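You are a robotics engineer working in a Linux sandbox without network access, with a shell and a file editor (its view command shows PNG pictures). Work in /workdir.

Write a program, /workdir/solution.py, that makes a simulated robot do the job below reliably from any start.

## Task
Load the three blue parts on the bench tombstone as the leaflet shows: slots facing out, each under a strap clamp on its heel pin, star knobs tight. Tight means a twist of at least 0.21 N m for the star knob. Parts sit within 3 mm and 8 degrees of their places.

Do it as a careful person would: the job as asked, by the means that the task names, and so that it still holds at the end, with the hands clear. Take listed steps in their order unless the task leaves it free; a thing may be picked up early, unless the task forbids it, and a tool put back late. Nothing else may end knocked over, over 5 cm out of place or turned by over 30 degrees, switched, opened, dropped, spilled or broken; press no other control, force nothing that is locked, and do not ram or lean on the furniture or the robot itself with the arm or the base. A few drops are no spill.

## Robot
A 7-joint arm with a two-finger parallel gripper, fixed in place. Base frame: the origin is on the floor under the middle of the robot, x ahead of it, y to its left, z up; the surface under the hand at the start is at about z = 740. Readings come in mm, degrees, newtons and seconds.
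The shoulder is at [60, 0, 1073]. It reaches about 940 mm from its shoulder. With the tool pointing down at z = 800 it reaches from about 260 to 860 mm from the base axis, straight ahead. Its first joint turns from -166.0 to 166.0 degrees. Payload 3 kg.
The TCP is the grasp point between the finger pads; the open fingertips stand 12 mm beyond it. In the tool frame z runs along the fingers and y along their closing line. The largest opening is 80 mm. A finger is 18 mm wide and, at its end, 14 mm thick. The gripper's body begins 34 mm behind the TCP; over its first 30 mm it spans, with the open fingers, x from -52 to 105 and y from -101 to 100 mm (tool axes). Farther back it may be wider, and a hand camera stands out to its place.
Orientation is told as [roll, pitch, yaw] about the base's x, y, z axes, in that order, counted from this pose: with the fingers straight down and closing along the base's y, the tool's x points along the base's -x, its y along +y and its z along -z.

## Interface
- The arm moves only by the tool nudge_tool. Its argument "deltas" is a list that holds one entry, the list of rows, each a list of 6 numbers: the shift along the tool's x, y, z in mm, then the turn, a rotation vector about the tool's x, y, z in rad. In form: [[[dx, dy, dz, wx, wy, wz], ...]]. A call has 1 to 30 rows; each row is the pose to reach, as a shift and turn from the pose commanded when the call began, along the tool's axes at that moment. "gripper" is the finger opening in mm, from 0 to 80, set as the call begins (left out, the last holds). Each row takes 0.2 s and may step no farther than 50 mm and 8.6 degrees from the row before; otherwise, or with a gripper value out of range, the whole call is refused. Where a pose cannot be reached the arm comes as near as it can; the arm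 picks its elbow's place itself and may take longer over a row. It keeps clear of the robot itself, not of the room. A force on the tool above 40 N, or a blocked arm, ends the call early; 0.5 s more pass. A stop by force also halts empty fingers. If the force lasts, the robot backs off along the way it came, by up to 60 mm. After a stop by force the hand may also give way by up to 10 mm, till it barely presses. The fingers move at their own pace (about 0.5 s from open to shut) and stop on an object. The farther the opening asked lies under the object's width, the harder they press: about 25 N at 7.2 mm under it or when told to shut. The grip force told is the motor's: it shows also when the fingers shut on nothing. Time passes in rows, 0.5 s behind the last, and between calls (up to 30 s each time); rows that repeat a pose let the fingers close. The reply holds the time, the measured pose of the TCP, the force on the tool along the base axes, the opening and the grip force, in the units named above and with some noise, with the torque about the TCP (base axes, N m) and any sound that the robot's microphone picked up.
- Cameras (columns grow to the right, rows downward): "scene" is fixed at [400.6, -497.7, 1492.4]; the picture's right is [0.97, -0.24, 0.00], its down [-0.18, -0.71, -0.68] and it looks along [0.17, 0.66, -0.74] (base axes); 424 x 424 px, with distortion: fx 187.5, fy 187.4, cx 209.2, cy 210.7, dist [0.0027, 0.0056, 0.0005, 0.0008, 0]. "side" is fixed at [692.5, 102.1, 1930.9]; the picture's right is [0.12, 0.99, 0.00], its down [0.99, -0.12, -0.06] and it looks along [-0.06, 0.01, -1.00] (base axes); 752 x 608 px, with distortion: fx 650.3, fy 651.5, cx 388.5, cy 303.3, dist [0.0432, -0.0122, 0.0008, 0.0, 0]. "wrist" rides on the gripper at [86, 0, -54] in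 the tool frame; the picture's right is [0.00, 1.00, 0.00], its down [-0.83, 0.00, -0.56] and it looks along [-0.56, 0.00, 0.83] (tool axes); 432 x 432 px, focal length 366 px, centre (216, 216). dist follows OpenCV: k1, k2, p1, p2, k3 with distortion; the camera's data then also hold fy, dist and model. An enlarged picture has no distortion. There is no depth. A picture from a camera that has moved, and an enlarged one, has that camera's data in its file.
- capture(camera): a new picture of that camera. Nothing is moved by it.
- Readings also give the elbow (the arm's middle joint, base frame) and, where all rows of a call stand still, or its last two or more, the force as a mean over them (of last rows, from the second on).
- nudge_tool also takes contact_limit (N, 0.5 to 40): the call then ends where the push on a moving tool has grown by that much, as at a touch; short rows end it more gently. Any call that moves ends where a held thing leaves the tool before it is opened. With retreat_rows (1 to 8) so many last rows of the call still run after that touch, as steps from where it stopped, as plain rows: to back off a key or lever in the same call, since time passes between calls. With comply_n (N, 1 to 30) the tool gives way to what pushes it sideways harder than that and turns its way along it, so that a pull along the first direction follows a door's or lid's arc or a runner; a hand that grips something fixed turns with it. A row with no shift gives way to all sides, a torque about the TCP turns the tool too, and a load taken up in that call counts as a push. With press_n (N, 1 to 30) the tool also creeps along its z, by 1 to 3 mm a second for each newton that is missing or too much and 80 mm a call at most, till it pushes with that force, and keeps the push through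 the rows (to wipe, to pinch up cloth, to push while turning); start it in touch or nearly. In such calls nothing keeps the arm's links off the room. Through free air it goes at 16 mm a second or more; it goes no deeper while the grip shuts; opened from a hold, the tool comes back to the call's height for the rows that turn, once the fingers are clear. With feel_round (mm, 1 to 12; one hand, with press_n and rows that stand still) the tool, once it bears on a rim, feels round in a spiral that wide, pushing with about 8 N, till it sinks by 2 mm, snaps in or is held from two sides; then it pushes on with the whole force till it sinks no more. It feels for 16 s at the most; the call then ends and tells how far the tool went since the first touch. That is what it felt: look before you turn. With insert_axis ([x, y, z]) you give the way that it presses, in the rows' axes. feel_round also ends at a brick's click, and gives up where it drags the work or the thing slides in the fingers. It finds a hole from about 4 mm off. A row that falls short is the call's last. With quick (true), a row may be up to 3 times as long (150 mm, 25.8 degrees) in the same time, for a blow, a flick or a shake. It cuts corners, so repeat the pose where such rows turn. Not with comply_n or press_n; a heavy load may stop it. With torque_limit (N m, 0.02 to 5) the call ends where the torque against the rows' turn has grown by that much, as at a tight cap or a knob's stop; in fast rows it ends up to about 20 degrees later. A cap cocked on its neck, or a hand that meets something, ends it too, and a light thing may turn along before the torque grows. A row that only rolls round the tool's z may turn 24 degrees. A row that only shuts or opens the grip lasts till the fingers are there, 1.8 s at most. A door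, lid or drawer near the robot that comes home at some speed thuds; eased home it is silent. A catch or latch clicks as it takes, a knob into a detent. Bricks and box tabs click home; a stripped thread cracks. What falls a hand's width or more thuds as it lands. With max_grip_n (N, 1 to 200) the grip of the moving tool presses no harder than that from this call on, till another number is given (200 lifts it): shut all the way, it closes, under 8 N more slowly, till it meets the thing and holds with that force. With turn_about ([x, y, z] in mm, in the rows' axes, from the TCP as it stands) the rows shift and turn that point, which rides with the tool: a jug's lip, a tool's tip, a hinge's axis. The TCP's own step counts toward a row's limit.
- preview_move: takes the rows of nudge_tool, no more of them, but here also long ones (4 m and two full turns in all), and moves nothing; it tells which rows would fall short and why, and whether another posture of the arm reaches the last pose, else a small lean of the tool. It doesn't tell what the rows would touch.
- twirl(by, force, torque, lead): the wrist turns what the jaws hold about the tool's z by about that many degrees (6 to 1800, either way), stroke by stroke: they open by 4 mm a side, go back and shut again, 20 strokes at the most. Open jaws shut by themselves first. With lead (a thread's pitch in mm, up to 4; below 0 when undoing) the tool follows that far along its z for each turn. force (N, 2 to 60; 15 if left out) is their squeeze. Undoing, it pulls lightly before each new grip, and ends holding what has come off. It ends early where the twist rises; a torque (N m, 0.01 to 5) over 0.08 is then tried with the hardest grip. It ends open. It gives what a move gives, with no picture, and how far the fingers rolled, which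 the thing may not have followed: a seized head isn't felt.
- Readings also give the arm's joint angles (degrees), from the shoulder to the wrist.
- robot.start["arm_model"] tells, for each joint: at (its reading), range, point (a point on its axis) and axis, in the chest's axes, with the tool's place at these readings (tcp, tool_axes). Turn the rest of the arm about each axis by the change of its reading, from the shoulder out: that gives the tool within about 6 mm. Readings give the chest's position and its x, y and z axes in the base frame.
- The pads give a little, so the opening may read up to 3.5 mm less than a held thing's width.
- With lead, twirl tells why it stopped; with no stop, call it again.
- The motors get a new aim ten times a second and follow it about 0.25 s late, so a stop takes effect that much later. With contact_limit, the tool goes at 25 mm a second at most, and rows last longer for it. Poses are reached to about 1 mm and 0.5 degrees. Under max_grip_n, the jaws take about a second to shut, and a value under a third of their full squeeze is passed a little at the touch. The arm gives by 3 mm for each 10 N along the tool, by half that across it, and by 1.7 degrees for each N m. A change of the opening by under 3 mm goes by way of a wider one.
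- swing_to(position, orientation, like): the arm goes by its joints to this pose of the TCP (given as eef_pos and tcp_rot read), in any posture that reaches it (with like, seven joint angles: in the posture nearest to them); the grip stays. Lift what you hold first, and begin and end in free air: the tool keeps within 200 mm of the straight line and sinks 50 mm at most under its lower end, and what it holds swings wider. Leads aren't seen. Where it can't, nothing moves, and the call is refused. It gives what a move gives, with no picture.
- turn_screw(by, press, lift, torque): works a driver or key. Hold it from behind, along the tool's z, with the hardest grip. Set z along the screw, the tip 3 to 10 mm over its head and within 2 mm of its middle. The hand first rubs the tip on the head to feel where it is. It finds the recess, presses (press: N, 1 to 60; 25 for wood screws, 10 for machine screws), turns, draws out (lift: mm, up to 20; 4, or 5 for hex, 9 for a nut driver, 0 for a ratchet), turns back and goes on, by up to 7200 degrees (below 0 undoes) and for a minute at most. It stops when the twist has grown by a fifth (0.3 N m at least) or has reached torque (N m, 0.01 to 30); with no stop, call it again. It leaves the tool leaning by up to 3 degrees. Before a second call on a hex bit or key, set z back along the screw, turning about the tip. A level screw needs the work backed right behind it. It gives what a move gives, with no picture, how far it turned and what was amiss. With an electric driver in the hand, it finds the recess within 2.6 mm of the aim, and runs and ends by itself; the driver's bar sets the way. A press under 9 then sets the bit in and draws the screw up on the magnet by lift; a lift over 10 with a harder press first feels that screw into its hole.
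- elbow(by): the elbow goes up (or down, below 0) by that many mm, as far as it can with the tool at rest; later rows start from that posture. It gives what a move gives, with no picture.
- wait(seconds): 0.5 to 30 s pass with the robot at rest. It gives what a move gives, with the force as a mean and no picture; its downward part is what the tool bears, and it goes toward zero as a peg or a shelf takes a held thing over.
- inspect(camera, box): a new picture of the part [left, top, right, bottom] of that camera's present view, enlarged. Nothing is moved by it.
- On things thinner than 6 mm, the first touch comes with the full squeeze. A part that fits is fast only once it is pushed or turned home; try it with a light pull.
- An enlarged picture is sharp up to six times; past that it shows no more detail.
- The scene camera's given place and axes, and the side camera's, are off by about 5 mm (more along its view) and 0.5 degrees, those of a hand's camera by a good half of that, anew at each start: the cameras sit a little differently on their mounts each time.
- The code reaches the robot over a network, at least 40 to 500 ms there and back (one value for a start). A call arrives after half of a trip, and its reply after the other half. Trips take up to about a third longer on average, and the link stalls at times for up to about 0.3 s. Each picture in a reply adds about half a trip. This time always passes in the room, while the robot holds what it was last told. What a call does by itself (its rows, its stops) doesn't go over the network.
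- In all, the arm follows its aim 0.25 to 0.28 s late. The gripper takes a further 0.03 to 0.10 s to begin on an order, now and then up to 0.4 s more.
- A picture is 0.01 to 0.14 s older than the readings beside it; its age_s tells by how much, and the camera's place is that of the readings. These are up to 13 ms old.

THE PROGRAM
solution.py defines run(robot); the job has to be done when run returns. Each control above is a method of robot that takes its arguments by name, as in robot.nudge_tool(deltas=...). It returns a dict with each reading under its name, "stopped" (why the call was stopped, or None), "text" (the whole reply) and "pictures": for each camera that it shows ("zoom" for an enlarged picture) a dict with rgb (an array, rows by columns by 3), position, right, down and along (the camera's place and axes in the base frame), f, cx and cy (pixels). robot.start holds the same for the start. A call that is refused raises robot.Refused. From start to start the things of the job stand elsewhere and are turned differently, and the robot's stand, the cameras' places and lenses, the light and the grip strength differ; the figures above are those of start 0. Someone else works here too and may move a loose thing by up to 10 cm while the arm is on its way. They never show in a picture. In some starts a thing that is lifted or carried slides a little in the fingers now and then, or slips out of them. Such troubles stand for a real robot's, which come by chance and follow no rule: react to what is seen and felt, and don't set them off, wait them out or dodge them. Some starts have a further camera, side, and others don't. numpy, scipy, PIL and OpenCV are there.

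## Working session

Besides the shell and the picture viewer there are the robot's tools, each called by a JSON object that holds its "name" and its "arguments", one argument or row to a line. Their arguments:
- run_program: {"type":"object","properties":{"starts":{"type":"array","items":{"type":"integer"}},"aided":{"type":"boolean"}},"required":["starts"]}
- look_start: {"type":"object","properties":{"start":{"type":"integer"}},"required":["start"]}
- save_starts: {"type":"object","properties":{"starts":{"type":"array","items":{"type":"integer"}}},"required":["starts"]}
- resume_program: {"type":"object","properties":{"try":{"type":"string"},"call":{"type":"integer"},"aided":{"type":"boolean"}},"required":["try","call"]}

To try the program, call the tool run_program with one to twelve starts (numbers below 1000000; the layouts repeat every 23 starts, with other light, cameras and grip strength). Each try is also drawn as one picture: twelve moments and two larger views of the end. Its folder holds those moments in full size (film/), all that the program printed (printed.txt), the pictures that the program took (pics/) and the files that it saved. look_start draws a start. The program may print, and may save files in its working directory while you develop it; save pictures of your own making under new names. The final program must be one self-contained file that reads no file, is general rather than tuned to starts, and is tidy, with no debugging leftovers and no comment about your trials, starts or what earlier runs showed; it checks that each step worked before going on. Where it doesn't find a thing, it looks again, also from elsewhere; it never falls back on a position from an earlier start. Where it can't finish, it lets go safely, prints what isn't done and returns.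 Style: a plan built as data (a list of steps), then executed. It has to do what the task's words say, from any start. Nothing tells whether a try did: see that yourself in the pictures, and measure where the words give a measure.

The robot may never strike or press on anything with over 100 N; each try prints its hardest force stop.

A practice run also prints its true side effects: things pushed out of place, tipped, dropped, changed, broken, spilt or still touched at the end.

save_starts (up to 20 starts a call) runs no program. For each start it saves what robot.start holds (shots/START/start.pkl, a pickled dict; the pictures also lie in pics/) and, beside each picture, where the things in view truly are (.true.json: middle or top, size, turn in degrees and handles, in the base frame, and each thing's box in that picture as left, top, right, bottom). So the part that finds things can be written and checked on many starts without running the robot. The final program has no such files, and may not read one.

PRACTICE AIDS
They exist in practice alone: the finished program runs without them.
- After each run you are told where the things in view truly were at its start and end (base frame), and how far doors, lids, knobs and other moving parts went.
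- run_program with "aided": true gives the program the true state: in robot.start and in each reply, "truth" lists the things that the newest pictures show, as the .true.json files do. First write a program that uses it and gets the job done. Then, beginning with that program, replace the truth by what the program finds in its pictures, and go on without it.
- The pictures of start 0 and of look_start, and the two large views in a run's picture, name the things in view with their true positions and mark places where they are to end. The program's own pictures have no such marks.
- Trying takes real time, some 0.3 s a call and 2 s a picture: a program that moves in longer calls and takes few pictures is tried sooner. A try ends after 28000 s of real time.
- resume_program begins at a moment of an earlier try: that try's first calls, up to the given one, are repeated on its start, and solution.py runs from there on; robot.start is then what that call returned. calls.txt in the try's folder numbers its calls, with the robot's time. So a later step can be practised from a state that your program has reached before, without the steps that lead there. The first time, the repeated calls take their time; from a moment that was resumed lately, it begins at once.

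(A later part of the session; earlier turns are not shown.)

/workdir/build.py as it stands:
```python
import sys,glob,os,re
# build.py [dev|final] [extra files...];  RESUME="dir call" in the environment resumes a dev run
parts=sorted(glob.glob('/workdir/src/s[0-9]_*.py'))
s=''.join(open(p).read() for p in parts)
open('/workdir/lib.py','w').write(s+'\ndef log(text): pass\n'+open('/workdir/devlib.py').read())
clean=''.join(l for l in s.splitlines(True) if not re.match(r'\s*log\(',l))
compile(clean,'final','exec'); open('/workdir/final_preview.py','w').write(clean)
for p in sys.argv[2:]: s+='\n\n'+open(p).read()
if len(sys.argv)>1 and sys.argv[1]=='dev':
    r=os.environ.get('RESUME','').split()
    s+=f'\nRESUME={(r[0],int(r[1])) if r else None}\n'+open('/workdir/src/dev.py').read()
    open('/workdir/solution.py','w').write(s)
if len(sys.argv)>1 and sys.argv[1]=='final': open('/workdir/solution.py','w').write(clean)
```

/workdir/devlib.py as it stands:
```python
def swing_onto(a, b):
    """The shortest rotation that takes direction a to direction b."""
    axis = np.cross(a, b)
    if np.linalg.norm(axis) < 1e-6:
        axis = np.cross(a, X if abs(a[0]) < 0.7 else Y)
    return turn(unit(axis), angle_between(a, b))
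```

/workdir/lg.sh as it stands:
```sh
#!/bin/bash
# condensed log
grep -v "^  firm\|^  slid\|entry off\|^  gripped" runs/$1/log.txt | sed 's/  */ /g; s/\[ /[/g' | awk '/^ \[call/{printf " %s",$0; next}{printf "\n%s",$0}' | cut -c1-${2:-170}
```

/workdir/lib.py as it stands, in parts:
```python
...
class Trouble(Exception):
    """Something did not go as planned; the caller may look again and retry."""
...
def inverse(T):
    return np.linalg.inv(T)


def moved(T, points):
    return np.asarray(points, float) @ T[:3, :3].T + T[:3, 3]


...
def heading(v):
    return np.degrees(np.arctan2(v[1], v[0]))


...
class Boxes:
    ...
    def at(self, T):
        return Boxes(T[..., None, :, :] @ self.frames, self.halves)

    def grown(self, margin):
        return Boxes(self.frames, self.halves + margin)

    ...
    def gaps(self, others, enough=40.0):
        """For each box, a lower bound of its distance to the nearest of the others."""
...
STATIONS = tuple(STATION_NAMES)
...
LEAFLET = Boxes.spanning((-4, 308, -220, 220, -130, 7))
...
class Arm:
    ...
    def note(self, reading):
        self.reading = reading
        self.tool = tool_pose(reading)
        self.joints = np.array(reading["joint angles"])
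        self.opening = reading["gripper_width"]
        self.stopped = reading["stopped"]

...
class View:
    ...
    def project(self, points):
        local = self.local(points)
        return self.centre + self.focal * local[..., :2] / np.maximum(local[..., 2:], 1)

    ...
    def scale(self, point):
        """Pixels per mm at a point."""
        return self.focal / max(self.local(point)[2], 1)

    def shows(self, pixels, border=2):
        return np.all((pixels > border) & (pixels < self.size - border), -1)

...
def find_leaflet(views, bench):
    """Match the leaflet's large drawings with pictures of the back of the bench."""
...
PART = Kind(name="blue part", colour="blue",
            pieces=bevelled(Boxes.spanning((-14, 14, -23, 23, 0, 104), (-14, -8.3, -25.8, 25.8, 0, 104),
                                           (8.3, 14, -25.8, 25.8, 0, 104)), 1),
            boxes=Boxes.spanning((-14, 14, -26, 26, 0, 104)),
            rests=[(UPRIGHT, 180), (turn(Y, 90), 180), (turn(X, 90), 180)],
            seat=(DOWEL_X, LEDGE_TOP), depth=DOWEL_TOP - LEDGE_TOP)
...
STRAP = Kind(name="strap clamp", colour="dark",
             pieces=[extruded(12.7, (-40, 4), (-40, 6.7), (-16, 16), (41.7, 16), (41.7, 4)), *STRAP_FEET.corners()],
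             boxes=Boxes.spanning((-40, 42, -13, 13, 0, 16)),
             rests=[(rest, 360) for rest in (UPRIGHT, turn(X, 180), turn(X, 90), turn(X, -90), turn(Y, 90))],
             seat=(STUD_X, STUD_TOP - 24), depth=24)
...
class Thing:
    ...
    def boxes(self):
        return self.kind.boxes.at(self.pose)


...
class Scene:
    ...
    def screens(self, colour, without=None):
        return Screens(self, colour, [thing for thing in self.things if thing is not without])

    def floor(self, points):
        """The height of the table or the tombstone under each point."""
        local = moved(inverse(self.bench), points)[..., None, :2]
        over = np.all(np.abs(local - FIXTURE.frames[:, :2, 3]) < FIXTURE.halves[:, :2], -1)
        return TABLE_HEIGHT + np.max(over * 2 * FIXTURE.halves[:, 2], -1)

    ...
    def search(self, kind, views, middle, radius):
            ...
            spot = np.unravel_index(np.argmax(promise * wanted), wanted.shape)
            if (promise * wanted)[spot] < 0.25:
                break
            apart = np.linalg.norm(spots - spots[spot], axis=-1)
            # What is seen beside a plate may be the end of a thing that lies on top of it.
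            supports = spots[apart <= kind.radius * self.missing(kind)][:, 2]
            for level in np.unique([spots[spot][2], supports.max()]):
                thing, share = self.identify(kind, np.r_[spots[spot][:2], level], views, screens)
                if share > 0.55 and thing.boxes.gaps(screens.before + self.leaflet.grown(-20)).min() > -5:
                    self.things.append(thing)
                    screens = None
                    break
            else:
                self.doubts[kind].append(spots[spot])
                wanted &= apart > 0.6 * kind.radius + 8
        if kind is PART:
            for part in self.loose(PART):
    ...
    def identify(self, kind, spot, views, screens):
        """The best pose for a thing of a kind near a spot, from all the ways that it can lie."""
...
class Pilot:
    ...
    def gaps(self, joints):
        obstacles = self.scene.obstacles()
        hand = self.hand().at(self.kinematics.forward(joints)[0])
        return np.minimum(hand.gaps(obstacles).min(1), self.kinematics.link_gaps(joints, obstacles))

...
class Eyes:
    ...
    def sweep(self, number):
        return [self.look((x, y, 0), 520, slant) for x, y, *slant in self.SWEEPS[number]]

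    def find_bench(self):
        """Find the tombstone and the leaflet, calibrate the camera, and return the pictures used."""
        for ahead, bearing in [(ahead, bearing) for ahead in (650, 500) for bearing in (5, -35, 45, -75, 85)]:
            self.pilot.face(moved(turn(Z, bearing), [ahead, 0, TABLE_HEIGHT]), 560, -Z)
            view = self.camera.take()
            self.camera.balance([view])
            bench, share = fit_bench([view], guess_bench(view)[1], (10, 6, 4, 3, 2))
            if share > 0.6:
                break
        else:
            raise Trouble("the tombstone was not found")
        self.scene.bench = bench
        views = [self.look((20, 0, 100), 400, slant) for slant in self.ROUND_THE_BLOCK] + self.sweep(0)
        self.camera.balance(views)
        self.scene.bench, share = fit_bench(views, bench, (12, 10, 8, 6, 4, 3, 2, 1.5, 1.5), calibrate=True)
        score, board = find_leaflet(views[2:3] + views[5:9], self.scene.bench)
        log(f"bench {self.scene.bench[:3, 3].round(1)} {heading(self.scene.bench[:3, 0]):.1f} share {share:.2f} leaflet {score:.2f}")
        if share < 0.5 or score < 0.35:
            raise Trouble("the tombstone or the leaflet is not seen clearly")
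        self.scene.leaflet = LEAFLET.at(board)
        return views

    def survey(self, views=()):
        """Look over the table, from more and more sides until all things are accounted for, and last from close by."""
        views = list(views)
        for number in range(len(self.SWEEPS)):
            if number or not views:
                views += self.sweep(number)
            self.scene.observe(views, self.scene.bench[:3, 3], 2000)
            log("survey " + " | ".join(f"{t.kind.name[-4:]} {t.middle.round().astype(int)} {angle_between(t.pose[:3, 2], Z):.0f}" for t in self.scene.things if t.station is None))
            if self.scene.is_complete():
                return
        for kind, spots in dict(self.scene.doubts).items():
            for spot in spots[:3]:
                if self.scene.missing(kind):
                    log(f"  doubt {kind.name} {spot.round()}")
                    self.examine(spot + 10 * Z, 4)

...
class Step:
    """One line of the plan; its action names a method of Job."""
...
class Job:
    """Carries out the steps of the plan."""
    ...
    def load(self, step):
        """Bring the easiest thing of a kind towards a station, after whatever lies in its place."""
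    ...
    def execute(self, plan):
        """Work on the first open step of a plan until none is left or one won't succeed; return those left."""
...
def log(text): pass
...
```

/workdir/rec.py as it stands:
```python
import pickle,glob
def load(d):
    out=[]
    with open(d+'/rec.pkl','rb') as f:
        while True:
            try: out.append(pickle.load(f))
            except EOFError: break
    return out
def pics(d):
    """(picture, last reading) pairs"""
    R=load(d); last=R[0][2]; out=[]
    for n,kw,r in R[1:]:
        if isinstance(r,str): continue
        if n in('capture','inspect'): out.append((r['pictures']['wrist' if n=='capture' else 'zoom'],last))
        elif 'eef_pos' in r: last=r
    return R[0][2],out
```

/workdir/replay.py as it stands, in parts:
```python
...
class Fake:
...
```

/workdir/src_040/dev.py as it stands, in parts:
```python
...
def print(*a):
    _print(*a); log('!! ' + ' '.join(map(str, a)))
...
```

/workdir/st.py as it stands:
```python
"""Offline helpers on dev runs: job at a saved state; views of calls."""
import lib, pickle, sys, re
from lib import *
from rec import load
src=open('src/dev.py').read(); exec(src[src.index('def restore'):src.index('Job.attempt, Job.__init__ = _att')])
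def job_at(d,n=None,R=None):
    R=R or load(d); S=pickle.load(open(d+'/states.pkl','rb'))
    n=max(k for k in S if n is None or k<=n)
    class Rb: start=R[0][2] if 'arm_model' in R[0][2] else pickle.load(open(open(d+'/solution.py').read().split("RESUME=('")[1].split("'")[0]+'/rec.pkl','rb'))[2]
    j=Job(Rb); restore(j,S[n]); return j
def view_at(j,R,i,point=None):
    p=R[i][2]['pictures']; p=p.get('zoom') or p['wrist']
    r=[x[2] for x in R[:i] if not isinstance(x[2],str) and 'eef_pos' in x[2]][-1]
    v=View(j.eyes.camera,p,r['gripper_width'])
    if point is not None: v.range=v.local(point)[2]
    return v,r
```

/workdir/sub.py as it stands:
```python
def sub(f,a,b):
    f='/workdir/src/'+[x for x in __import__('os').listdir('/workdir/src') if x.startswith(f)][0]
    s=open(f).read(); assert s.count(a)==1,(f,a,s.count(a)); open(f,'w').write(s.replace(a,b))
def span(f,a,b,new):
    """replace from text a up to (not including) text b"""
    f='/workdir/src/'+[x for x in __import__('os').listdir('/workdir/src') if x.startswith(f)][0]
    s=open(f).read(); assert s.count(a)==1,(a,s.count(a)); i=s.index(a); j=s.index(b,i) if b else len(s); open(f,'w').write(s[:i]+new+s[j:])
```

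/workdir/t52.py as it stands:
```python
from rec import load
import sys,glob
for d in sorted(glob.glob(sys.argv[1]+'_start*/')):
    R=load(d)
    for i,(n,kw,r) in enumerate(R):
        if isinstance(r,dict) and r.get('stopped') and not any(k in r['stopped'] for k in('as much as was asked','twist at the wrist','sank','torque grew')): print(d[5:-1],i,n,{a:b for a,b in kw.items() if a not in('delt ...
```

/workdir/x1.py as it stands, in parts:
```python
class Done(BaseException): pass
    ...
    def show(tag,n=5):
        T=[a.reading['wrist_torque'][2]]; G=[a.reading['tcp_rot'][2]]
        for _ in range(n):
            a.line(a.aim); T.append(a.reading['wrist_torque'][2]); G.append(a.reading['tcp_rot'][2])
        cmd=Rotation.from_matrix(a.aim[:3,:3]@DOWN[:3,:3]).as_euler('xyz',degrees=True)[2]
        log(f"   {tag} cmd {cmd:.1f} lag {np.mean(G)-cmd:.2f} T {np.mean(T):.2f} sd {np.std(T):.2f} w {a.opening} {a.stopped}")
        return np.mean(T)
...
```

{"name": "run_program", "arguments": {
  "starts": [286,4,18,9,2,5,15,20]
}}

```text
start 286: the program ran to its end; ended at 393 s after 162 calls; force stops 0; side effects: none; picture: runs/043_start286/film.png
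truly, at the start (base frame, mm): blue part middle [556.0, 488.0, 792.0], turned 27.0 degrees; heel pin middle [721.0, -169.0, 757.0], turned -30.0 degrees; strap clamp middle [544.0, 92.0, 748.0], turned -170.0 degrees; blue part middle [789.0, 277.0, 792.0], turned 52.0 degrees; heel pin middle [419.0, -197.0, 757.0], turned 93.0 degrees; strap clamp middle [676.0, -271.0, 748.0], turned -61.0 degrees; blue part middle [863.0, 333.0, 766.0], turned 162.0 degrees; heel pin middle [729.0, -84.0, 757.0], turned -113.0 degrees; strap clamp middle [646.0, -437.0, 748.0], turned 95.0 degrees; star knob middle [814.0, 77.0, 750.0], turned 137.0 degrees; star knob middle [841.0, -285.0, 750.0], turned 56.0 degrees; star knob middle [810.0, -58.0, 750.0], turned 43.0 degrees
truly, at the end (base frame, mm): blue part middle [635.0, 110.0, 850.0], turned -90.0 degrees; heel pin middle [721.0, -169.0, 757.0], turned -30.0 degrees; strap clamp middle [544.0, 92.0, 748.0], turned -170.0 degrees; blue part middle [636.0, 200.0, 850.0], turned -90.0 degrees; heel pin middle [419.0, -197.0, 757.0], turned 93.0 degrees; strap clamp middle [676.0, -271.0, 748.0], turned -61.0 degrees; blue part middle [635.0, 20.0, 850.0], turned 90.0 degrees; heel pin middle [729.0, -84.0, 757.0], turned -113.0 degrees; strap clamp middle [646.0, -437.0, 748.0], turned 95.0 degrees; star knob middle [814.0, 77.0, 750.0], turned 137.0 degrees; star knob middle [841.0, -285.0, 750.0], turned 56.0 degrees; star knob middle [810.0, -58.0, 750.0], turned 43.0 degrees
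parts left: []

start 4: the program ran to its end; ended at 346 s after 159 calls; force stops 0; side effects: none; picture: runs/043_start4/film.png
truly, at the start (base frame, mm): blue part middle [753.0, 539.0, 766.0], turned 80.0 degrees; heel pin middle [744.0, -93.0, 757.0], turned -112.0 degrees; strap clamp middle [534.0, 151.0, 748.0], turned -25.0 degrees; blue part middle [514.0, 238.0, 792.0], turned -55.0 degrees; heel pin middle [773.0, -284.0, 757.0], turned 163.0 degrees; strap clamp middle [496.0, 21.0, 748.0], turned 147.0 degrees; blue part middle [828.0, 369.0, 792.0], turned 33.0 degrees; heel pin middle [814.0, 61.0, 757.0], turned 30.0 degrees; strap clamp middle [495.0, -316.0, 748.0], turned -26.0 degrees; star knob middle [814.0, -189.0, 750.0], turned 120.0 degrees; star knob middle [795.0, 1.0, 750.0], turned 51.0 degrees; star knob middle [705.0, -160.0, 750.0], turned 52.0 degrees
truly, at the end (base frame, mm): blue part middle [635.0, 20.0, 850.0], turned 91.0 degrees; heel pin middle [744.0, -93.0, 757.0], turned -112.0 degrees; strap clamp middle [534.0, 151.0, 748.0], turned -25.0 degrees; blue part middle [636.0, 110.0, 850.0], turned -90.0 degrees; heel pin middle [773.0, -284.0, 757.0], turned 163.0 degrees; strap clamp middle [496.0, 21.0, 748.0], turned 147.0 degrees; blue part middle [636.0, 200.0, 850.0], turned -90.0 degrees; heel pin middle [814.0, 61.0, 757.0], turned 30.0 degrees; strap clamp middle [495.0, -316.0, 748.0], turned -26.0 degrees; star knob middle [814.0, -189.0, 750.0], turned 120.0 degrees; star knob middle [795.0, 1.0, 750.0], turned 51.0 degrees; star knob middle [705.0, -160.0, 750.0], turned 52.0 degrees
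parts left: []

start 18: the program ran to its end; ended at 987 s after 464 calls; force stops 0; side effects: none; picture: runs/043_start18/film.png
truly, at the start (base frame, mm): blue part middle [656.0, 274.0, 792.0], turned -152.0 degrees; heel pin middle [722.0, -123.0, 757.0], turned -52.0 degrees; strap clamp middle [682.0, -241.0, 748.0], turned -7.0 degrees; blue part middle [756.0, 295.0, 792.0], turned 12.0 degrees; heel pin middle [431.0, 128.0, 757.0], turned -6.0 degrees; strap clamp middle [385.0, -86.0, 748.0], turned -15.0 degrees; blue part middle [675.0, 450.0, 792.0], turned -9.0 degrees; heel pin middle [536.0, -227.0, 757.0], turned -9.0 degrees; strap clamp middle [688.0, -466.0, 748.0], turned 90.0 degrees; star knob middle [560.0, -346.0, 750.0], turned -21.0 degrees; star knob middle [456.0, -83.0, 750.0], turned -31.0 degrees; star knob middle [636.0, -403.0, 750.0], turned 122.0 degrees
truly, at the end (base frame, mm): blue part middle [656.0, 274.0, 792.0], turned -152.0 degrees; heel pin middle [722.0, -123.0, 757.0], turned -52.0 degrees; strap clamp middle [670.0, 367.0, 760.0], turned -41.0 degrees; blue part middle [756.0, 295.0, 792.0], turned 12.0 degrees; heel pin middle [431.0, 128.0, 757.0], turned -6.0 degrees; strap clamp middle [782.0, 41.0, 748.0], turned -6.0 degrees; blue part middle [675.0, 450.0, 792.0], turned -9.0 degrees; heel pin middle [536.0, -227.0, 757.0], turned -9.0 degrees; strap clamp middle [383.0, -381.0, 748.0], turned -90.0 degrees; star knob middle [560.0, -346.0, 750.0], turned -21.0 degrees; star knob middle [456.0, -83.0, 750.0], turned -31.0 degrees; star knob middle [371.0, 479.0, 750.0], turned -73.0 degrees; leaflet middle [919.0, -131.0, 873.0], turned -90.0 degrees
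strap clamp [  31. -235.   22.] fetched
strap clamp [ 84. 300.  26.] NOT FOUND
star knob [217. -24.  22.] fetched
strap clamp [217. -24.  22.] NOT FOUND

start 9: the program ran to its end; ended at 957 s after 446 calls; force stops 1, the hardest at 40 N; side effects: none; picture: runs/043_start9/film.png
truly, at the start (base frame, mm): blue part middle [776.0, 348.0, 792.0], turned 127.0 degrees; heel pin middle [750.0, -520.0, 757.0], turned -50.0 degrees; strap clamp middle [470.0, -236.0, 748.0], turned 34.0 degrees; blue part middle [481.0, 98.0, 792.0], turned -155.0 degrees; heel pin middle [626.0, -255.0, 757.0], turned -108.0 degrees; strap clamp middle [481.0, -529.0, 748.0], turned -27.0 degrees; blue part middle [558.0, 279.0, 804.0], turned -49.0 degrees; heel pin middle [795.0, 142.0, 757.0], turned 31.0 degrees; strap clamp middle [539.0, -330.0, 748.0], turned 95.0 degrees; star knob middle [734.0, -211.0, 750.0], turned 139.0 degrees; star knob middle [730.0, -97.0, 750.0], turned -127.0 degrees; star knob middle [674.0, -317.0, 750.0], turned -67.0 degrees
truly, at the end (base frame, mm): blue part middle [776.0, 348.0, 792.0], turned 127.0 degrees; heel pin middle [750.0, -520.0, 757.0], turned -50.0 degrees; strap clamp middle [830.0, -54.0, 748.0], turned -150.0 degrees; blue part middle [481.0, 98.0, 792.0], turned -155.0 degrees; heel pin middle [629.0, -313.0, 757.0], turned 112.0 degrees; strap clamp middle [643.0, 333.0, 760.0], turned -129.0 degrees; blue part middle [558.0, 279.0, 804.0], turned -49.0 degrees; heel pin middle [795.0, 142.0, 757.0], turned 31.0 degrees; strap clamp middle [380.0, 451.0, 748.0], turned 30.0 degrees; star knob middle [734.0, -211.0, 750.0], turned 139.0 degrees; star knob middle [723.0, -108.0, 750.0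], turned -106.0 degrees; star knob middle [400.0, -430.0, 750.0], turned -120.0 degrees; leaflet middle [959.0, -224.0, 873.0], turned -90.0 degrees
strap clamp [  -1. -235.   22.] fetched
strap clamp [ 36. 300.  26.] NOT FOUND
star knob [214. -67.  22.] fetched
strap clamp [214. -67.  22.] NOT FOUND

start 2: the program ran to its end; ended at 444 s after 234 calls; force stops 0; side effects: none; picture: runs/043_start2/film.png
truly, at the start (base frame, mm): blue part middle [726.0, -373.0, 792.0], turned 159.0 degrees; heel pin middle [481.0, -161.0, 757.0], turned 31.0 degrees; strap clamp middle [199.0, -617.0, 748.0], turned -85.0 degrees; blue part middle [732.0, -177.0, 792.0], turned -44.0 degrees; heel pin middle [424.0, -718.0, 757.0], turned 101.0 degrees; strap clamp middle [175.0, -497.0, 748.0], turned 52.0 degrees; blue part middle [775.0, -235.0, 792.0], turned 122.0 degrees; heel pin middle [663.0, -355.0, 757.0], turned 97.0 degrees; strap clamp middle [338.0, -619.0, 748.0], turned -145.0 degrees; star knob middle [249.0, -677.0, 750.0], turned -38.0 degrees; star knob middle [463.0, -609.0, 750.0], turned -69.0 degrees; star knob middle [614.0, -420.0, 750.0], turned 38.0 degrees
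truly, at the end (base frame, mm): blue part middle [726.0, -373.0, 792.0], turned 159.0 degrees; heel pin middle [481.0, -161.0, 757.0], turned 31.0 degrees; strap clamp middle [827.0, -144.0, 760.0], turned 49.0 degrees; blue part middle [732.0, -177.0, 792.0], turned -44.0 degrees; heel pin middle [424.0, -718.0, 757.0], turned 101.0 degrees; strap clamp middle [85.0, -480.0, 748.0], turned -60.0 degrees; blue part middle [775.0, -235.0, 792.0], turned 122.0 degrees; heel pin middle [663.0, -355.0, 757.0], turned 97.0 degrees; strap clamp middle [338.0, -619.0, 748.0], turned -145.0 degrees; star knob middle [249.0, -677.0, 750.0], turned -38.0 degrees; star knob middle [622.0, 113.0, 750.0], turned 0.0 degrees; star knob middle [614.0, -420.0, 750.0], turned 38.0 degrees
strap clamp [  12. -235.   22.] fetched
strap clamp [ 70. 300.  26.] NOT FOUND
harness: the arm finds no way
harness: the arm finds no way

start 5: the program ran to its end; ended at 396 s after 178 calls; force stops 0; side effects: none; picture: runs/043_start5/film.png
truly, at the start (base frame, mm): blue part middle [504.0, 333.0, 792.0], turned -63.0 degrees; heel pin middle [628.0, -245.0, 757.0], turned 104.0 degrees; strap clamp middle [709.0, -472.0, 748.0], turned -24.0 degrees; blue part middle [534.0, 122.0, 792.0], turned -47.0 degrees; heel pin middle [692.0, -138.0, 757.0], turned -175.0 degrees; strap clamp middle [658.0, -298.0, 748.0], turned 105.0 degrees; blue part middle [582.0, 300.0, 792.0], turned -179.0 degrees; heel pin middle [735.0, -275.0, 757.0], turned -7.0 degrees; strap clamp middle [790.0, -75.0, 748.0], turned 163.0 degrees; star knob middle [407.0, -170.0, 750.0], turned -55.0 degrees; star knob middle [627.0, -425.0, 750.0], turned -12.0 degrees; star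 knob middle [772.0, -164.0, 750.0], turned -6.0 degrees
truly, at the end (base frame, mm): blue part middle [504.0, 333.0, 792.0], turned -63.0 degrees; heel pin middle [628.0, -245.0, 757.0], turned 104.0 degrees; strap clamp middle [709.0, -472.0, 748.0], turned -24.0 degrees; blue part middle [534.0, 122.0, 792.0], turned -47.0 degrees; heel pin middle [692.0, -138.0, 757.0], turned -174.0 degrees; strap clamp middle [451.0, -381.0, 748.0], turned -90.0 degrees; blue part middle [582.0, 300.0, 792.0], turned -179.0 degrees; heel pin middle [735.0, -275.0, 757.0], turned -7.0 degrees; strap clamp middle [790.0, -75.0, 748.0], turned 163.0 degrees; star knob middle [407.0, -170.0, 750.0], turned -55.0 degrees; star knob middle [430.0, 500.0, 750.0], turned 0.0 degrees; star knob middle [772.0, -164.0, 750.0], turned -6.0 degrees
strap clamp [  36. -235.   22.] fetched
harness: the strap clamp did not come up well
harness: the arm finds no way
harness: the arm finds no way

start 15: the program ran to its end; ended at 461 s after 215 calls; force stops 0; side effects: none; picture: runs/043_start15/film.png
truly, at the start (base frame, mm): blue part middle [708.0, 387.0, 804.0], turned -134.0 degrees; heel pin middle [865.0, -81.0, 757.0], turned 60.0 degrees; strap clamp middle [644.0, -223.0, 748.0], turned -12.0 degrees; blue part middle [638.0, 399.0, 804.0], turned -125.0 degrees; heel pin middle [820.0, 112.0, 757.0], turned 116.0 degrees; strap clamp middle [726.0, -219.0, 748.0], turned 66.0 degrees; blue part middle [813.0, 184.0, 792.0], turned -112.0 degrees; heel pin middle [628.0, -151.0, 757.0], turned -124.0 degrees; strap clamp middle [783.0, -347.0, 748.0], turned -105.0 degrees; star knob middle [539.0, 72.0, 750.0], turned -35.0 degrees; star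 knob middle [505.0, -274.0, 750.0], turned -146.0 degrees; star knob middle [731.0, -407.0, 750.0], turned -87.0 degrees
truly, at the end (base frame, mm): blue part middle [708.0, 387.0, 804.0], turned -134.0 degrees; heel pin middle [865.0, -81.0, 757.0], turned 60.0 degrees; strap clamp middle [410.0, 510.0, 781.0], turned -90.0 degrees; blue part middle [638.0, 399.0, 804.0], turned -125.0 degrees; heel pin middle [820.0, 112.0, 757.0], turned 116.0 degrees; strap clamp middle [409.0, 331.0, 753.0], turned 95.0 degrees; blue part middle [813.0, 184.0, 792.0], turned -112.0 degrees; heel pin middle [534.0, -176.0, 749.0], turned -120.0 degrees; strap clamp middle [371.0, -391.0, 748.0], turned -90.0 degrees; star knob middle [539.0, 72.0, 750.0], turned -35.0 degrees; star knob middle [463.0, -326.0, 750.0], turned -139.0 degrees; star knob middle [731.0, -407.0, 750.0], turned -87.0 degrees
strap clamp [ -14. -235.   22.] fetched
strap clamp [-31. 300.  26.] fetched
harness: the star knob is not where it was
harness: the arm finds no way

start 20: the program ran to its end; ended at 480 s after 236 calls; force stops 0; side effects: none; picture: runs/043_start20/film.png
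truly, at the start (base frame, mm): blue part middle [702.0, 332.0, 792.0], turned -178.0 degrees; heel pin middle [462.0, -201.0, 757.0], turned -43.0 degrees; strap clamp middle [802.0, -3.0, 748.0], turned 78.0 degrees; blue part middle [626.0, 506.0, 792.0], turned 165.0 degrees; heel pin middle [515.0, 224.0, 757.0], turned -34.0 degrees; strap clamp middle [697.0, -243.0, 748.0], turned 12.0 degrees; blue part middle [534.0, 288.0, 792.0], turned -109.0 degrees; heel pin middle [779.0, -236.0, 757.0], turned 25.0 degrees; strap clamp middle [807.0, -106.0, 748.0], turned -132.0 degrees; star knob middle [606.0, -230.0, 750.0], turned 97.0 degrees; star knob middle [646.0, -335.0, 750.0], turned -140.0 degrees; star knob middle [798.0, -340.0, 750.0], turned -1.0 degrees
truly, at the end (base frame, mm): blue part middle [702.0, 332.0, 792.0], turned -178.0 degrees; heel pin middle [462.0, -201.0, 757.0], turned -43.0 degrees; strap clamp middle [802.0, -3.0, 748.0], turned 78.0 degrees; blue part middle [626.0, 506.0, 792.0], turned 165.0 degrees; heel pin middle [515.0, 224.0, 757.0], turned -34.0 degrees; strap clamp middle [716.0, 409.0, 760.0], turned -55.0 degrees; blue part middle [534.0, 288.0, 792.0], turned -109.0 degrees; heel pin middle [779.0, -236.0, 757.0], turned 25.0 degrees; strap clamp middle [410.0, 430.0, 748.0], turned -90.0 degrees; star knob middle [411.0, -371.0, 750.0], turned 60.0 degrees; star knob middle [646.0, -335.0, 750.0], turned -140.0 degrees; star knob middle [798.0, -340.0, 750.0], turned -1.0 degrees
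strap clamp [  42. -235.   22.] fetched
strap clamp [ 66. 300.  26.] NOT FOUND
harness: the arm finds no way
harness: the arm finds no way
```

```bash
cd /workdir; cat v/t8.out | cut -c1-130; for s in 286 4; do echo == $s; ./lg.sh 043_start$s 130 | grep -v "^survey\|^ confirm" | tail -22; done
```

```text
22 12 missing [] 25s
21 12 missing [] 25s
      part d=[-0.3  0.3 -0.9] dy=0 tilt=110/69 q=0.86 ev=6.31
20 12 missing [] 22s
      part d=[0.2 0.3 0. ] dy=179 tilt=0/0 q=0.87 ev=0.00
19 12 missing [] 60s
18 12 missing [] 95s
17 12 missing [] 29s
16 12 missing [] 28s
15 12 missing [] 47s
14 12 missing [] 29s
13 12 missing [] 33s
12 12 missing [] 21s
      part d=[-0.5  0.2  2.5] dy=-0 tilt=0/0 q=0.87 ev=3.53
11 12 missing [] 25s
      knob d=[-1.5 -1.9  3.9] dy=0 tilt=45/0 q=0.75 ev=9.00
10 12 missing [] 29s
9 12 missing [] 24s
8 12 missing [] 25s
7 12 missing [] 31s
6 12 missing [] 19s
5 11 missing [('star knob', [407.0, -170.0, 750.0])] 22s
4 12 missing [] 23s
3 12 missing [] 26s
2 12 missing [] 24s
1 12 missing [] 19s
0 12 missing [] 21s
== 286
bench [650.2 109.9 740.1] 0.0 share 0.91 leaflet 0.61
load blue part at the middle station (42 s)  [call 28]
 blue part at [556.2 487.9 792. ] cost 0.6 lean 7 grasp [0. 0. 18.]
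 left 0.1 early 0.0 off [-0.1 0.5 0.1] force [-0.7, -0.4, -0.1]
load blue part at the left station (136 s)  [call 54]
 blue part at [788.7 276.5 792. ] cost 4.4 lean 0 grasp [0. 0. 86.]
 staging at [410. 330. 740.]
load blue part at the left station (198 s)  [call 79]
 blue part at [410.9 329.2 792. ] cost 0.6 lean 8 grasp [0. 0. 86.]
 left -0.1 early 0.0 off [-0.1 0.3 -0.1] force [-0.9, -0.3, 0.0]
load blue part at the right station (252 s)  [call 103]
 blue part at [862.6 332.4 765.8] cost 7.0 lean 30 grasp [0. 0. 95.]
 staging at [410. 330. 740.]
load blue part at the right station (314 s)  [call 128]
 blue part at [410. 329.4 792. ] cost 0.6 lean 8 grasp [0. 0. 86.]
 left 14.3 early 0.0 off [0.1 0.2 14.3] force [-0.6, -0.7, -0.3]
 felt: left 0.6 off [-2. -1. 0.6] stopped in row 3: it sank and bears again, or is held from two sides; the commanded pose is now 
inspect blue part (371 s)  [call 153]
 blue part 0.0 0.84 [-0.4 0.2 -0.6] 0.3
 blue part 90.0 0.83 [0.1 -0.1 -0.6] 0.1
 blue part -90.0 0.82 [-0.7 0.1 -0.5] 0.0
!! parts left: []
== 4
bench [650.1 110. 740.2] 0.0 share 0.89 leaflet 0.61
load blue part at the middle station (38 s)  [call 28]
 blue part at [513.9 238. 792. ] cost 0.6 lean 7 grasp [0. 0. 18.]
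 left 0.1 early 0.0 off [0.1 0.3 0.1] force [0.1, -0.3, -0.3]
load blue part at the left station (116 s)  [call 52]
 blue part at [827.9 368.9 792. ] cost 4.1 lean 23 grasp [0. 0. 86.]
 staging at [410. 330. 740.]
load blue part at the left station (167 s)  [call 76]
 blue part at [410.3 329.3 792. ] cost 0.6 lean 8 grasp [0. 0. 18.]
 left -0.1 early 0.0 off [0.2 0.1 -0.1] force [-0.3, -0.5, 0.9]
load blue part at the right station (218 s)  [call 101]
 blue part at [753.2 538.9 765.8] cost 8.3 lean 30 grasp [0. 8.7 91. ]
 staging at [410. 330. 740.]
load blue part at the right station (268 s)  [call 125]
 blue part at [409.8 329.9 792. ] cost 0.6 lean 8 grasp [0. 0. 18.]
 left 12.7 early 0.0 off [0.3 0. 12.7] force [0.1, 0.4, 0.0]
 felt: left -0.1 off [-1.8 -1. -0.1] chest axes: [[1.0, 0.0, 0.0001], [0.0, 1.0, -0.0001], [-0.0001, 0.0001, 1.0]]
inspect blue part (328 s)  [call 150]
 blue part 0.0 0.78 [0. -0.3 -0.5] 0.3
 blue part 90.0 0.80 [0.2 -0.1 -0.8] 0.2
 blue part -90.0 0.77 [-0.3 -0.1 -0.3] 0.6
!! parts left: []
```

```bash
cd /workdir && export OMP_NUM_THREADS=1 OPENBLAS_NUM_THREADS=1; python3 t52.py runs/043 2>&1 | cut -c1-220 | tail -12; for s in 9 2; do echo == $s; ./lg.sh 043_start$s 130 | grep -v "^survey\|^ confirm" | tail -32; done
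```

```text
043_start5 96 nudge_tool {} [452.3, -380.8, 831.9] stopped in row 7: the held thing left the tool; the commanded pose is 
043_start9 349 nudge_tool {'gripper': 29.0} [766.7, -116.9, 754.8] stopped in row 2: the force on the tool passed its limit at 40 N (the 
== 9

bench [600.2 10.1 740. ] 0.0 share 0.90 leaflet 0.63
 TEST PUT strap clamp at [599. -225. 762.] up 67
 doubt strap clamp [590. -175. 740.]  [call 106] fetching [593. -206. 767.]
 strap clamp at [593.1 -205.1 766.9] cost 25.1 lean 15 grasp [-2.7 0. 16.2]
 staging at [381. 449. 740.]
!! strap clamp [-1. -235. 22.] fetched
 TEST PUT strap clamp at [637. 310. 766.] up 48
 doubt strap clamp [610. 5. 887.]
 doubt strap clamp [718. -111. 740.]
 doubt strap clamp [646. -79. 887.]
!! strap clamp [36. 300. 26.] NOT FOUND
 TEST PUT star knob at [814. -57. 762.] up 112
 doubt strap clamp [646. -79. 887.]
 doubt strap clamp [714. -119. 740.]
 doubt strap clamp [506. 113. 740.]  [call 323] fetching [758. -92. 751.]
 dragging star knob by [9. -23. 0.]
 star knob at [767. -115.4 750.5] cost 23.3 lean 0 grasp [0. 0. 15.5]
 staging at [400. -430. 740.]
!! star knob [214. -67. 22.] fetched
 TEST PUT strap clamp at [814. -57. 762.] up 116
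 doubt strap clamp [818. -19. 740.]
 doubt strap clamp [714. -123. 740.]
!! strap clamp [214. -67. 22.] NOT FOUND
== 2

bench [537.5 -311.1 740.5] -45.0 share 0.88 leaflet 0.61
 TEST PUT strap clamp at [380. -486. 762.] up 3
 strap clamp at [383.2 -485.8 772. ] cost 25.7 lean 22 grasp [26.4 0. 16.8]
 staging at [622. 113. 740.]
!! strap clamp [12. -235. 22.] fetched
 TEST PUT strap clamp at [799. -149. 766.] up 36
 doubt strap clamp [651. -353. 740.]
!! strap clamp [70. 300. 26.] NOT FOUND
!! harness: the arm finds no way
 staging at [622. 113. 740.]
!! harness: the arm finds no way
 staging at [84. -481. 740.]
```

```bash
cd /workdir && sed -n 100,128p runs/042_start286/calls.txt | tr '\n' ';'; cat > x6.py <<'E'
def run(robot):
    now = robot._r.start
    job = Job(robot)
    job.arm.note(now); job.arm.aim = job.arm.tool
    print([str(s) for s in job.execute([Step("load", PART, s) for s in STATIONS] + [Step("inspect", PART)])])
TRIES_PER_STEP = 8
E
RESUME="runs/043_start286 103" python3 build.py dev x6.py; python3 - <<'E'
import json,glob
for f in sorted(glob.glob('/workdir/runs/042_start286/pics/1[2-5]*.json')): print(f[-13:],json.load(open(f))['position'])
E
```

```text
100 242.9 s nudge_tool;101 243.9 s nudge_tool;102 245.8 s nudge_tool;103 247.5 s nudge_tool;104 249.9 s swing_to;105 254.1 s swing_to;106 254.5 s inspect;107 257.4 s swing_to;108 257.8 s inspect;109 261.4 s swing_to;110 261.8 s inspect;111 266.6 s nudge_tool;112 271.1 s swing_to;113 274.6 s nudge_tool;114 274.9 s capture;115 276.4 s nudge_tool;116 278.3 s nudge_tool;117 281.6 s swing_to;118 282.0 s inspect;119 285.7 s swing_to;120 286.1 s inspect;121 288.7 s swing_to;122 289.1 s inspect;123 294.7 s nudge_tool;124 295.8 s nudge_tool;125 298.6 s swing_to;126 299.0 s inspect;127 303.7 s swing_to;128 304.1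 s inspect;21_wrist.json [658.4, 201.2, 1018.2]
133_zoom.json [694.1, 191.8, 1010.5]
135_zoom.json [737.2, 440.0, 1050.9]
138_zoom.json [642.2, 333.2, 1010.4]
42_wrist.json [868.5, 331.0, 910.0]
147_zoom.json [737.3, 439.4, 1051.1]
149_zoom.json [753.8, 141.5, 1010.5]
151_zoom.json [656.2, 258.1, 1011.0]
156_zoom.json [732.8, 217.2, 1011.2]
158_zoom.json [940.0, 291.7, 1095.6]
```

```bash
cd /workdir && export OMP_NUM_THREADS=1 OPENBLAS_NUM_THREADS=1 && cat > t72.py <<'E'
from st import *
import cv2
from PIL import Image
rows=[]; out={}
for s,p in [(9,(830,-54,748)),(9,(643,333,760)),(20,(716,409,760))]:
    d=f'runs/043_start{s}'; R=load(d); j=job_at(d,None,R); p=np.array(p,float); V=[]
    S=j.scene
    if S.bench is None:
        import replay
        f=replay.Fake.__new__(replay.Fake); f.R=R; f.start=R[0][2]; f.i=1; j=Job(f); j.eyes.find_bench(); S=j.scene
    a=len(R)-90
    for i in range(a,len(R)):
        if R[i][0] in('inspect','capture'):
            v,_=view_at(j,R,i,p if R[i][0]=='inspect' else None); V.append((R[i][0],v))
    near=sorted([v for k,v in V if v.shows(v.project(p),50)],key=lambda v:-v.scale(p))[:4]
    ims=[]
    for v in near:
        c=v.project(p); h=60*v.scale(p)
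        ims.append(cv2.resize(cv2.getRectSubPix(v.rgb,(int(2*h),int(2*h)),tuple(map(float,c))),(300,300),interpolation=cv2.INTER_CUBIC).clip(0,255).astype(np.uint8))
    while len(ims)<4: ims.append(ims[0]*0)
    rows.append(np.hstack(ims)); sc=S.screens('dark')
    th,share=S.identify(STRAP,p*[1,1,0]+Z*S.floor(p),near,sc)
    print(s,p,share,th and ((th.middle-p).round(),th.boxes.gaps(S.leaflet).min()),flush=True)
    for k,v in V: v.camera.arm=None
    out[len(out)]=(S,V,near,p)
Image.fromarray(np.vstack(rows)).save('v/m.png')
pickle.dump(out,open('v/lost2.pkl','wb'))
E
(nohup python3 -u t72.py > v/t72.out 2>&1 &)
```

```text
(no output)
```

{"name": "resume_program", "arguments": {
  "try": "042_start286",
  "call": 117
}}

```text
start 286: the program ran to its end; ended at 514 s after 89 calls; force stops 0; side effects: none; picture: runs/044_start286/film.png
truly, at the start (base frame, mm): blue part middle [556.0, 488.0, 792.0], turned 27.0 degrees; heel pin middle [721.0, -169.0, 757.0], turned -30.0 degrees; strap clamp middle [544.0, 92.0, 748.0], turned -170.0 degrees; blue part middle [789.0, 277.0, 792.0], turned 52.0 degrees; heel pin middle [419.0, -197.0, 757.0], turned 93.0 degrees; strap clamp middle [676.0, -271.0, 748.0], turned -61.0 degrees; blue part middle [863.0, 333.0, 766.0], turned 162.0 degrees; heel pin middle [729.0, -84.0, 757.0], turned -113.0 degrees; strap clamp middle [646.0, -437.0, 748.0], turned 95.0 degrees; star knob middle [814.0, 77.0, 750.0], turned 137.0 degrees; star knob middle [841.0, -285.0, 750.0], turned 56.0 degrees; star knob middle [810.0, -58.0, 750.0], turned 43.0 degrees
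truly, at the end (base frame, mm): 
[]
```

```bash
cd /workdir; ./lg.sh 044_start286 130 | tail -24; echo; cat v/t72.out
```

```text
load blue part at the right station (282 s)  [call 0]
 dragging blue part by [-65. 38. 0.]
 confirm 0.95 [-0.1 0.2 -0. ] 0.1
load blue part at the right station (344 s)  [call 16]
 dragging blue part by [-15. 7. 0.]
 confirm 0.83 [1.6 -1.4 0. ] 0.0
load blue part at the right station (382 s)  [call 32]
 blue part at [886.5 324.6 766.3] cost 8.0 lean 38 grasp [0. 0. 95.]
 confirm 0.95 [0.2 0.3 -0. ] 0.1
 staging at [410. 330. 740.]
load blue part at the right station (440 s)  [call 56]
 blue part at [409.8 329.9 792. ] cost 0.6 lean 8 grasp [0. 0. 86.]
 confirm 0.96 [-0.1 0.3 0. ] -0.3
 left 0.1 early 0.0 off [-0.1 -0.3 0.1] force [0.4, -0.3, -0.5]
inspect blue part (493 s)  [call 80]
 blue part 0.0 0.85 [-0.1 -0.1 -0.1] 0.2
 blue part 90.0 0.85 [-0. -0.1 -0.2] 0.3
 blue part -90.0 0.84 [-0.6 -0.2 -0. ] -0.3
!! []

9 [830. -54. 748.] 0.9961321940024824 (array([ 0., -0.,  0.]), np.float64(-45.86496180981861))
9 [643. 333. 760.] 0.0 (array([ 35., -19.,   0.]), np.float64(40.0))
20 [716. 409. 760.] 0.8325829760092337 (array([-22.,   1.,   0.]), np.float64(40.0))
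```

View /workdir/v/m.png

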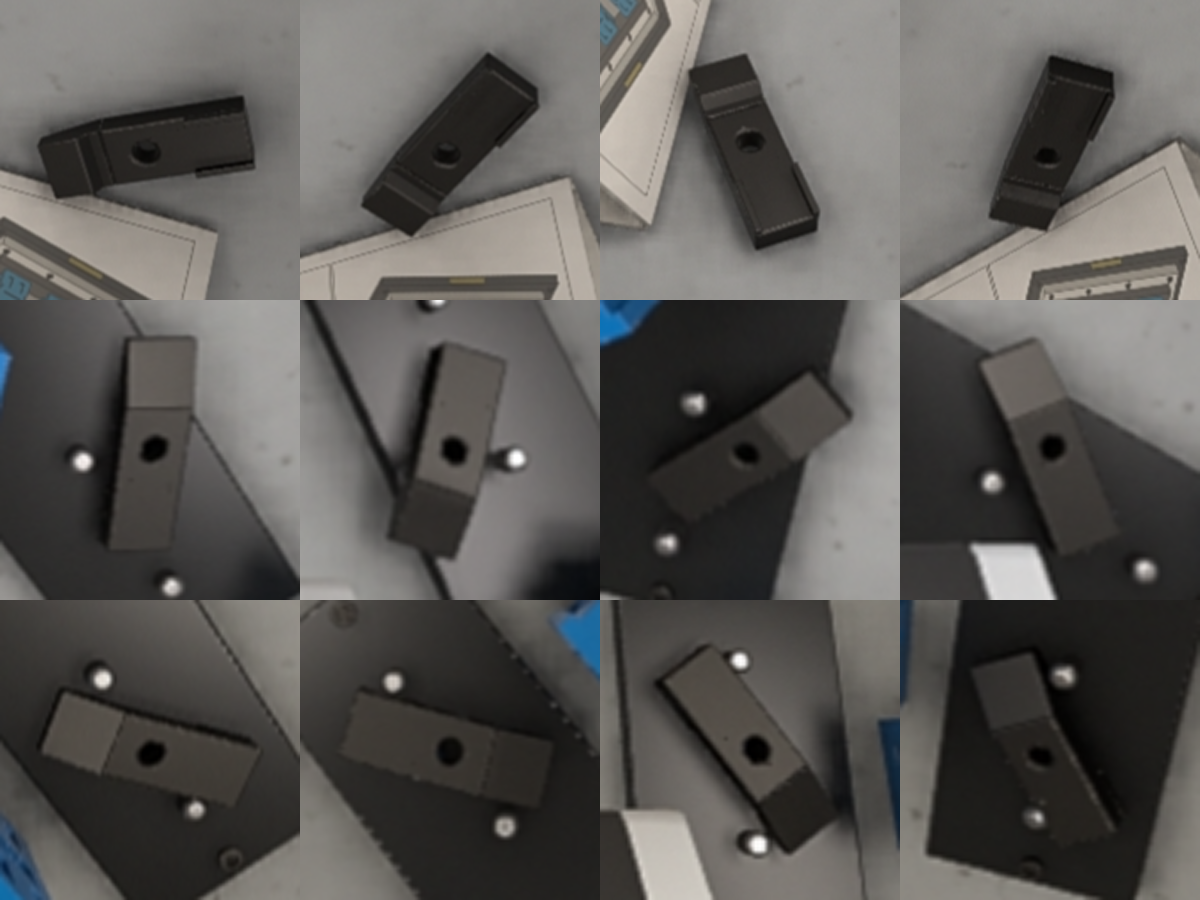

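```bash
cd /workdir && export OMP_NUM_THREADS=1 OPENBLAS_NUM_THREADS=1 && cat > t73.py <<'E'
from st import *
import time
for d in ('runs/041_start18','runs/041_start2','runs/041_start9','runs/043_start9','runs/043_start18'):
    R=load(d); S0=pickle.load(open(d+'/states.pkl','rb'))
    j=job_at(d,None,R)
    if j.scene.bench is None:
        import replay
        f=replay.Fake.__new__(replay.Fake); f.R=R; f.start=R[0][2]; f.i=1; j=Job(f); j.eyes.find_bench()
    b=j.scene.bench; show=lambda B:(moved(inverse(b),B[:3,3]).round()[:2],round(heading((inverse(b)@B)[:3,1])-90))
    print(d,'first',show(j.scene.leaflet.frames[0]@inverse(LEAFLET.frames[0])))
    caps=[i for i in range(len(R)) if R[i][0]=='capture']
    spot=moved(b,[110,330,0]); starts=[k for k,i in enumerate(caps) if np.linalg.norm(view_at(j,R,i)[0].project(spot)-216)<12 and k+8<=len(caps)]
    for k in (starts[0],starts[-1]):
        t=time.time(); score,B=find_leaflet([view_at(j,R,i)[0] for i in caps[k:k+4]],b); print('   call',caps[k],round(score,2),show(B),round(time.time()-t,1),'s')
E
timeout 500 python3 -u t73.py
```

```text
runs/041_start18 first (array([ 211., -194.]), 2)
   call 14 0.58 (array([ 206., -194.]), 4) 0.7 s
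   call 823 0.65 (array([ 227., -194.]), -2) 0.8 s
runs/041_start2 first (array([ 244., -218.]), -2)
   call 19 0.67 (array([ 240., -218.]), 0) 0.7 s
   call 1004 0.68 (array([ 258., -218.]), 0) 0.7 s
runs/041_start9 first (array([ 228., -257.]), 8)
   call 14 0.67 (array([ 228., -257.]), 8) 0.7 s
   call 913 0.67 (array([ 227., -249.]), 8) 0.7 s
runs/043_start9 first (array([ 228., -257.]), 8)
   call 14 0.67 (array([ 228., -257.]), 8) 0.7 s
   call 379 0.65 (array([ 262., -234.]), -2) 0.7 s
runs/043_start18 first (array([ 211., -194.]), 2)
   call 14 0.58 (array([ 206., -194.]), 4) 0.7 s
   call 389 0.67 (array([ 221., -186.]), -2) 0.7 s
```

```bash
cd /workdir && export OMP_NUM_THREADS=1 OPENBLAS_NUM_THREADS=1 && python3 - <<'E'
from sub import *
sub('s7','''        score, board = find_leaflet(views[2:3] + views[5:9], self.scene.bench)
        log(f"bench {self.scene.bench[:3, 3].round(1)} {heading(self.scene.bench[:3, 0]):.1f} share {share:.2f} leaflet {score:.2f}")
        if share < 0.5 or score < 0.35:
            raise Trouble("the tombstone or the leaflet is not seen clearly")
        self.scene.leaflet = LEAFLET.at(board)
        return views
''','''        log(f"bench {self.scene.bench[:3, 3].round(1)} {heading(self.scene.bench[:3, 0]):.1f} share {share:.2f}")
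        if share < 0.5 or not self.note_leaflet(views[2:3] + views[5:9], 0.35):
            raise Trouble("the tombstone or the leaflet is not seen clearly")
        return views

    def note_leaflet(self, views, least_score):
        """Note where the leaflet stands, if the pictures show that well enough."""
        score, board = find_leaflet(views, self.scene.bench)
        log(f"leaflet {score:.2f} {board[:3, 3].round()}")
        if score > least_score:
            self.scene.leaflet = LEAFLET.at(board)
        return score > least_score
''')
sub('s7','''        views = list(views)
        for number in range(len(self.SWEEPS)):
            if number or not views:
                views += self.sweep(number)
''','''        if not views:
            views = self.sweep(0)
            self.note_leaflet(views[:4], 0.55)
        for number in range(len(self.SWEEPS)):
            if number:
                views = views + self.sweep(number)
''')
sub('s4','self.leaflet.grown(-20)','self.leaflet.grown(-10)')
E
python3 build.py; cat > t74.py <<'E'
from st import *
import glob
for d in sorted(glob.glob('runs/03[78]_start*')):
    R=load(d); j=job_at(d,None,R); b=j.scene.bench; B0=j.scene.leaflet.frames[0]@inverse(LEAFLET.frames[0])
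    caps=[i for i in range(len(R)) if R[i][0]=='capture']; V={i:view_at(j,R,i)[0] for i in caps}
    spot=moved(b,[110,330,0]); starts=[k for k,i in enumerate(caps) if np.linalg.norm(V[i].project(spot)-216)<12 and k+8<=len(caps)]
    o=[]
    for k in starts:
        score,B=find_leaflet([V[i] for i in caps[k:k+4]],b); c=[[0,-210,0],[0,210,0]]
        o.append(f"{score:.2f} {((moved(B,c)-moved(B0,c))@b[:3,:3])[:,:2].round().astype(int).ravel()}")
    print(d[5:],' | '.join(o),flush=True)
E
timeout 400 python3 -u t74.py
```

```text
037_start230 0.67 [ 10  -9 -20  -8]
037_start231 0.60 [0 0 0 0] | 0.70 [0 0 0 0]
037_start232 0.67 [  3   0 -12   0] | 0.71 [0 0 0 0]
037_start233 0.65 [  1   0 -14   0] | 0.68 [  1   0 -14   0] | 0.68 [  1   0 -14   0]
037_start234 0.66 [-5 -1  9  0]
037_start236 0.71 [0 0 0 0]
037_start238 0.54 [0 0 0 0]
037_start242 0.71 [0 0 0 0] | 0.71 [0 0 0 0]
037_start243 0.58 [0 0 0 0]
037_start247 0.68 [-6  0 -6  0]
037_start251 0.58 [0 0 0 0]
037_start252 0.64 [ -1  -1 -16   0] | 0.66 [0 0 0 0]
038_start258 0.69 [0 0 0 0]
038_start260 0.69 [0 0 0 0]
038_start262 0.66 [0 0 0 0]
038_start263 0.65 [-6  0 -6  0] | 0.66 [-6  0 -6  0]
038_start264 0.69 [ 0 -8  0 -8] | 0.68 [ 0 -8  0 -8]
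038_start266 0.60 [0 0 0 0]
038_start267 0.59 [  2   0 -12   0]
038_start268 0.66 [ -1   0 -16   0] | 0.68 [ -1   0 -16   0] | 0.67 [ -1   0 -16   0] | 0.68 [ -1   0 -16   0]
038_start269 0.60 [  4  -1 -11   1] | 0.69 [  4  -1 -11   1]
038_start271 0.59 [  2   0 -12   0]
038_start272 0.67 [0 0 0 0]
038_start273 0.69 [  4   0 -10   0] | 0.71 [  4   0 -10   0]
```

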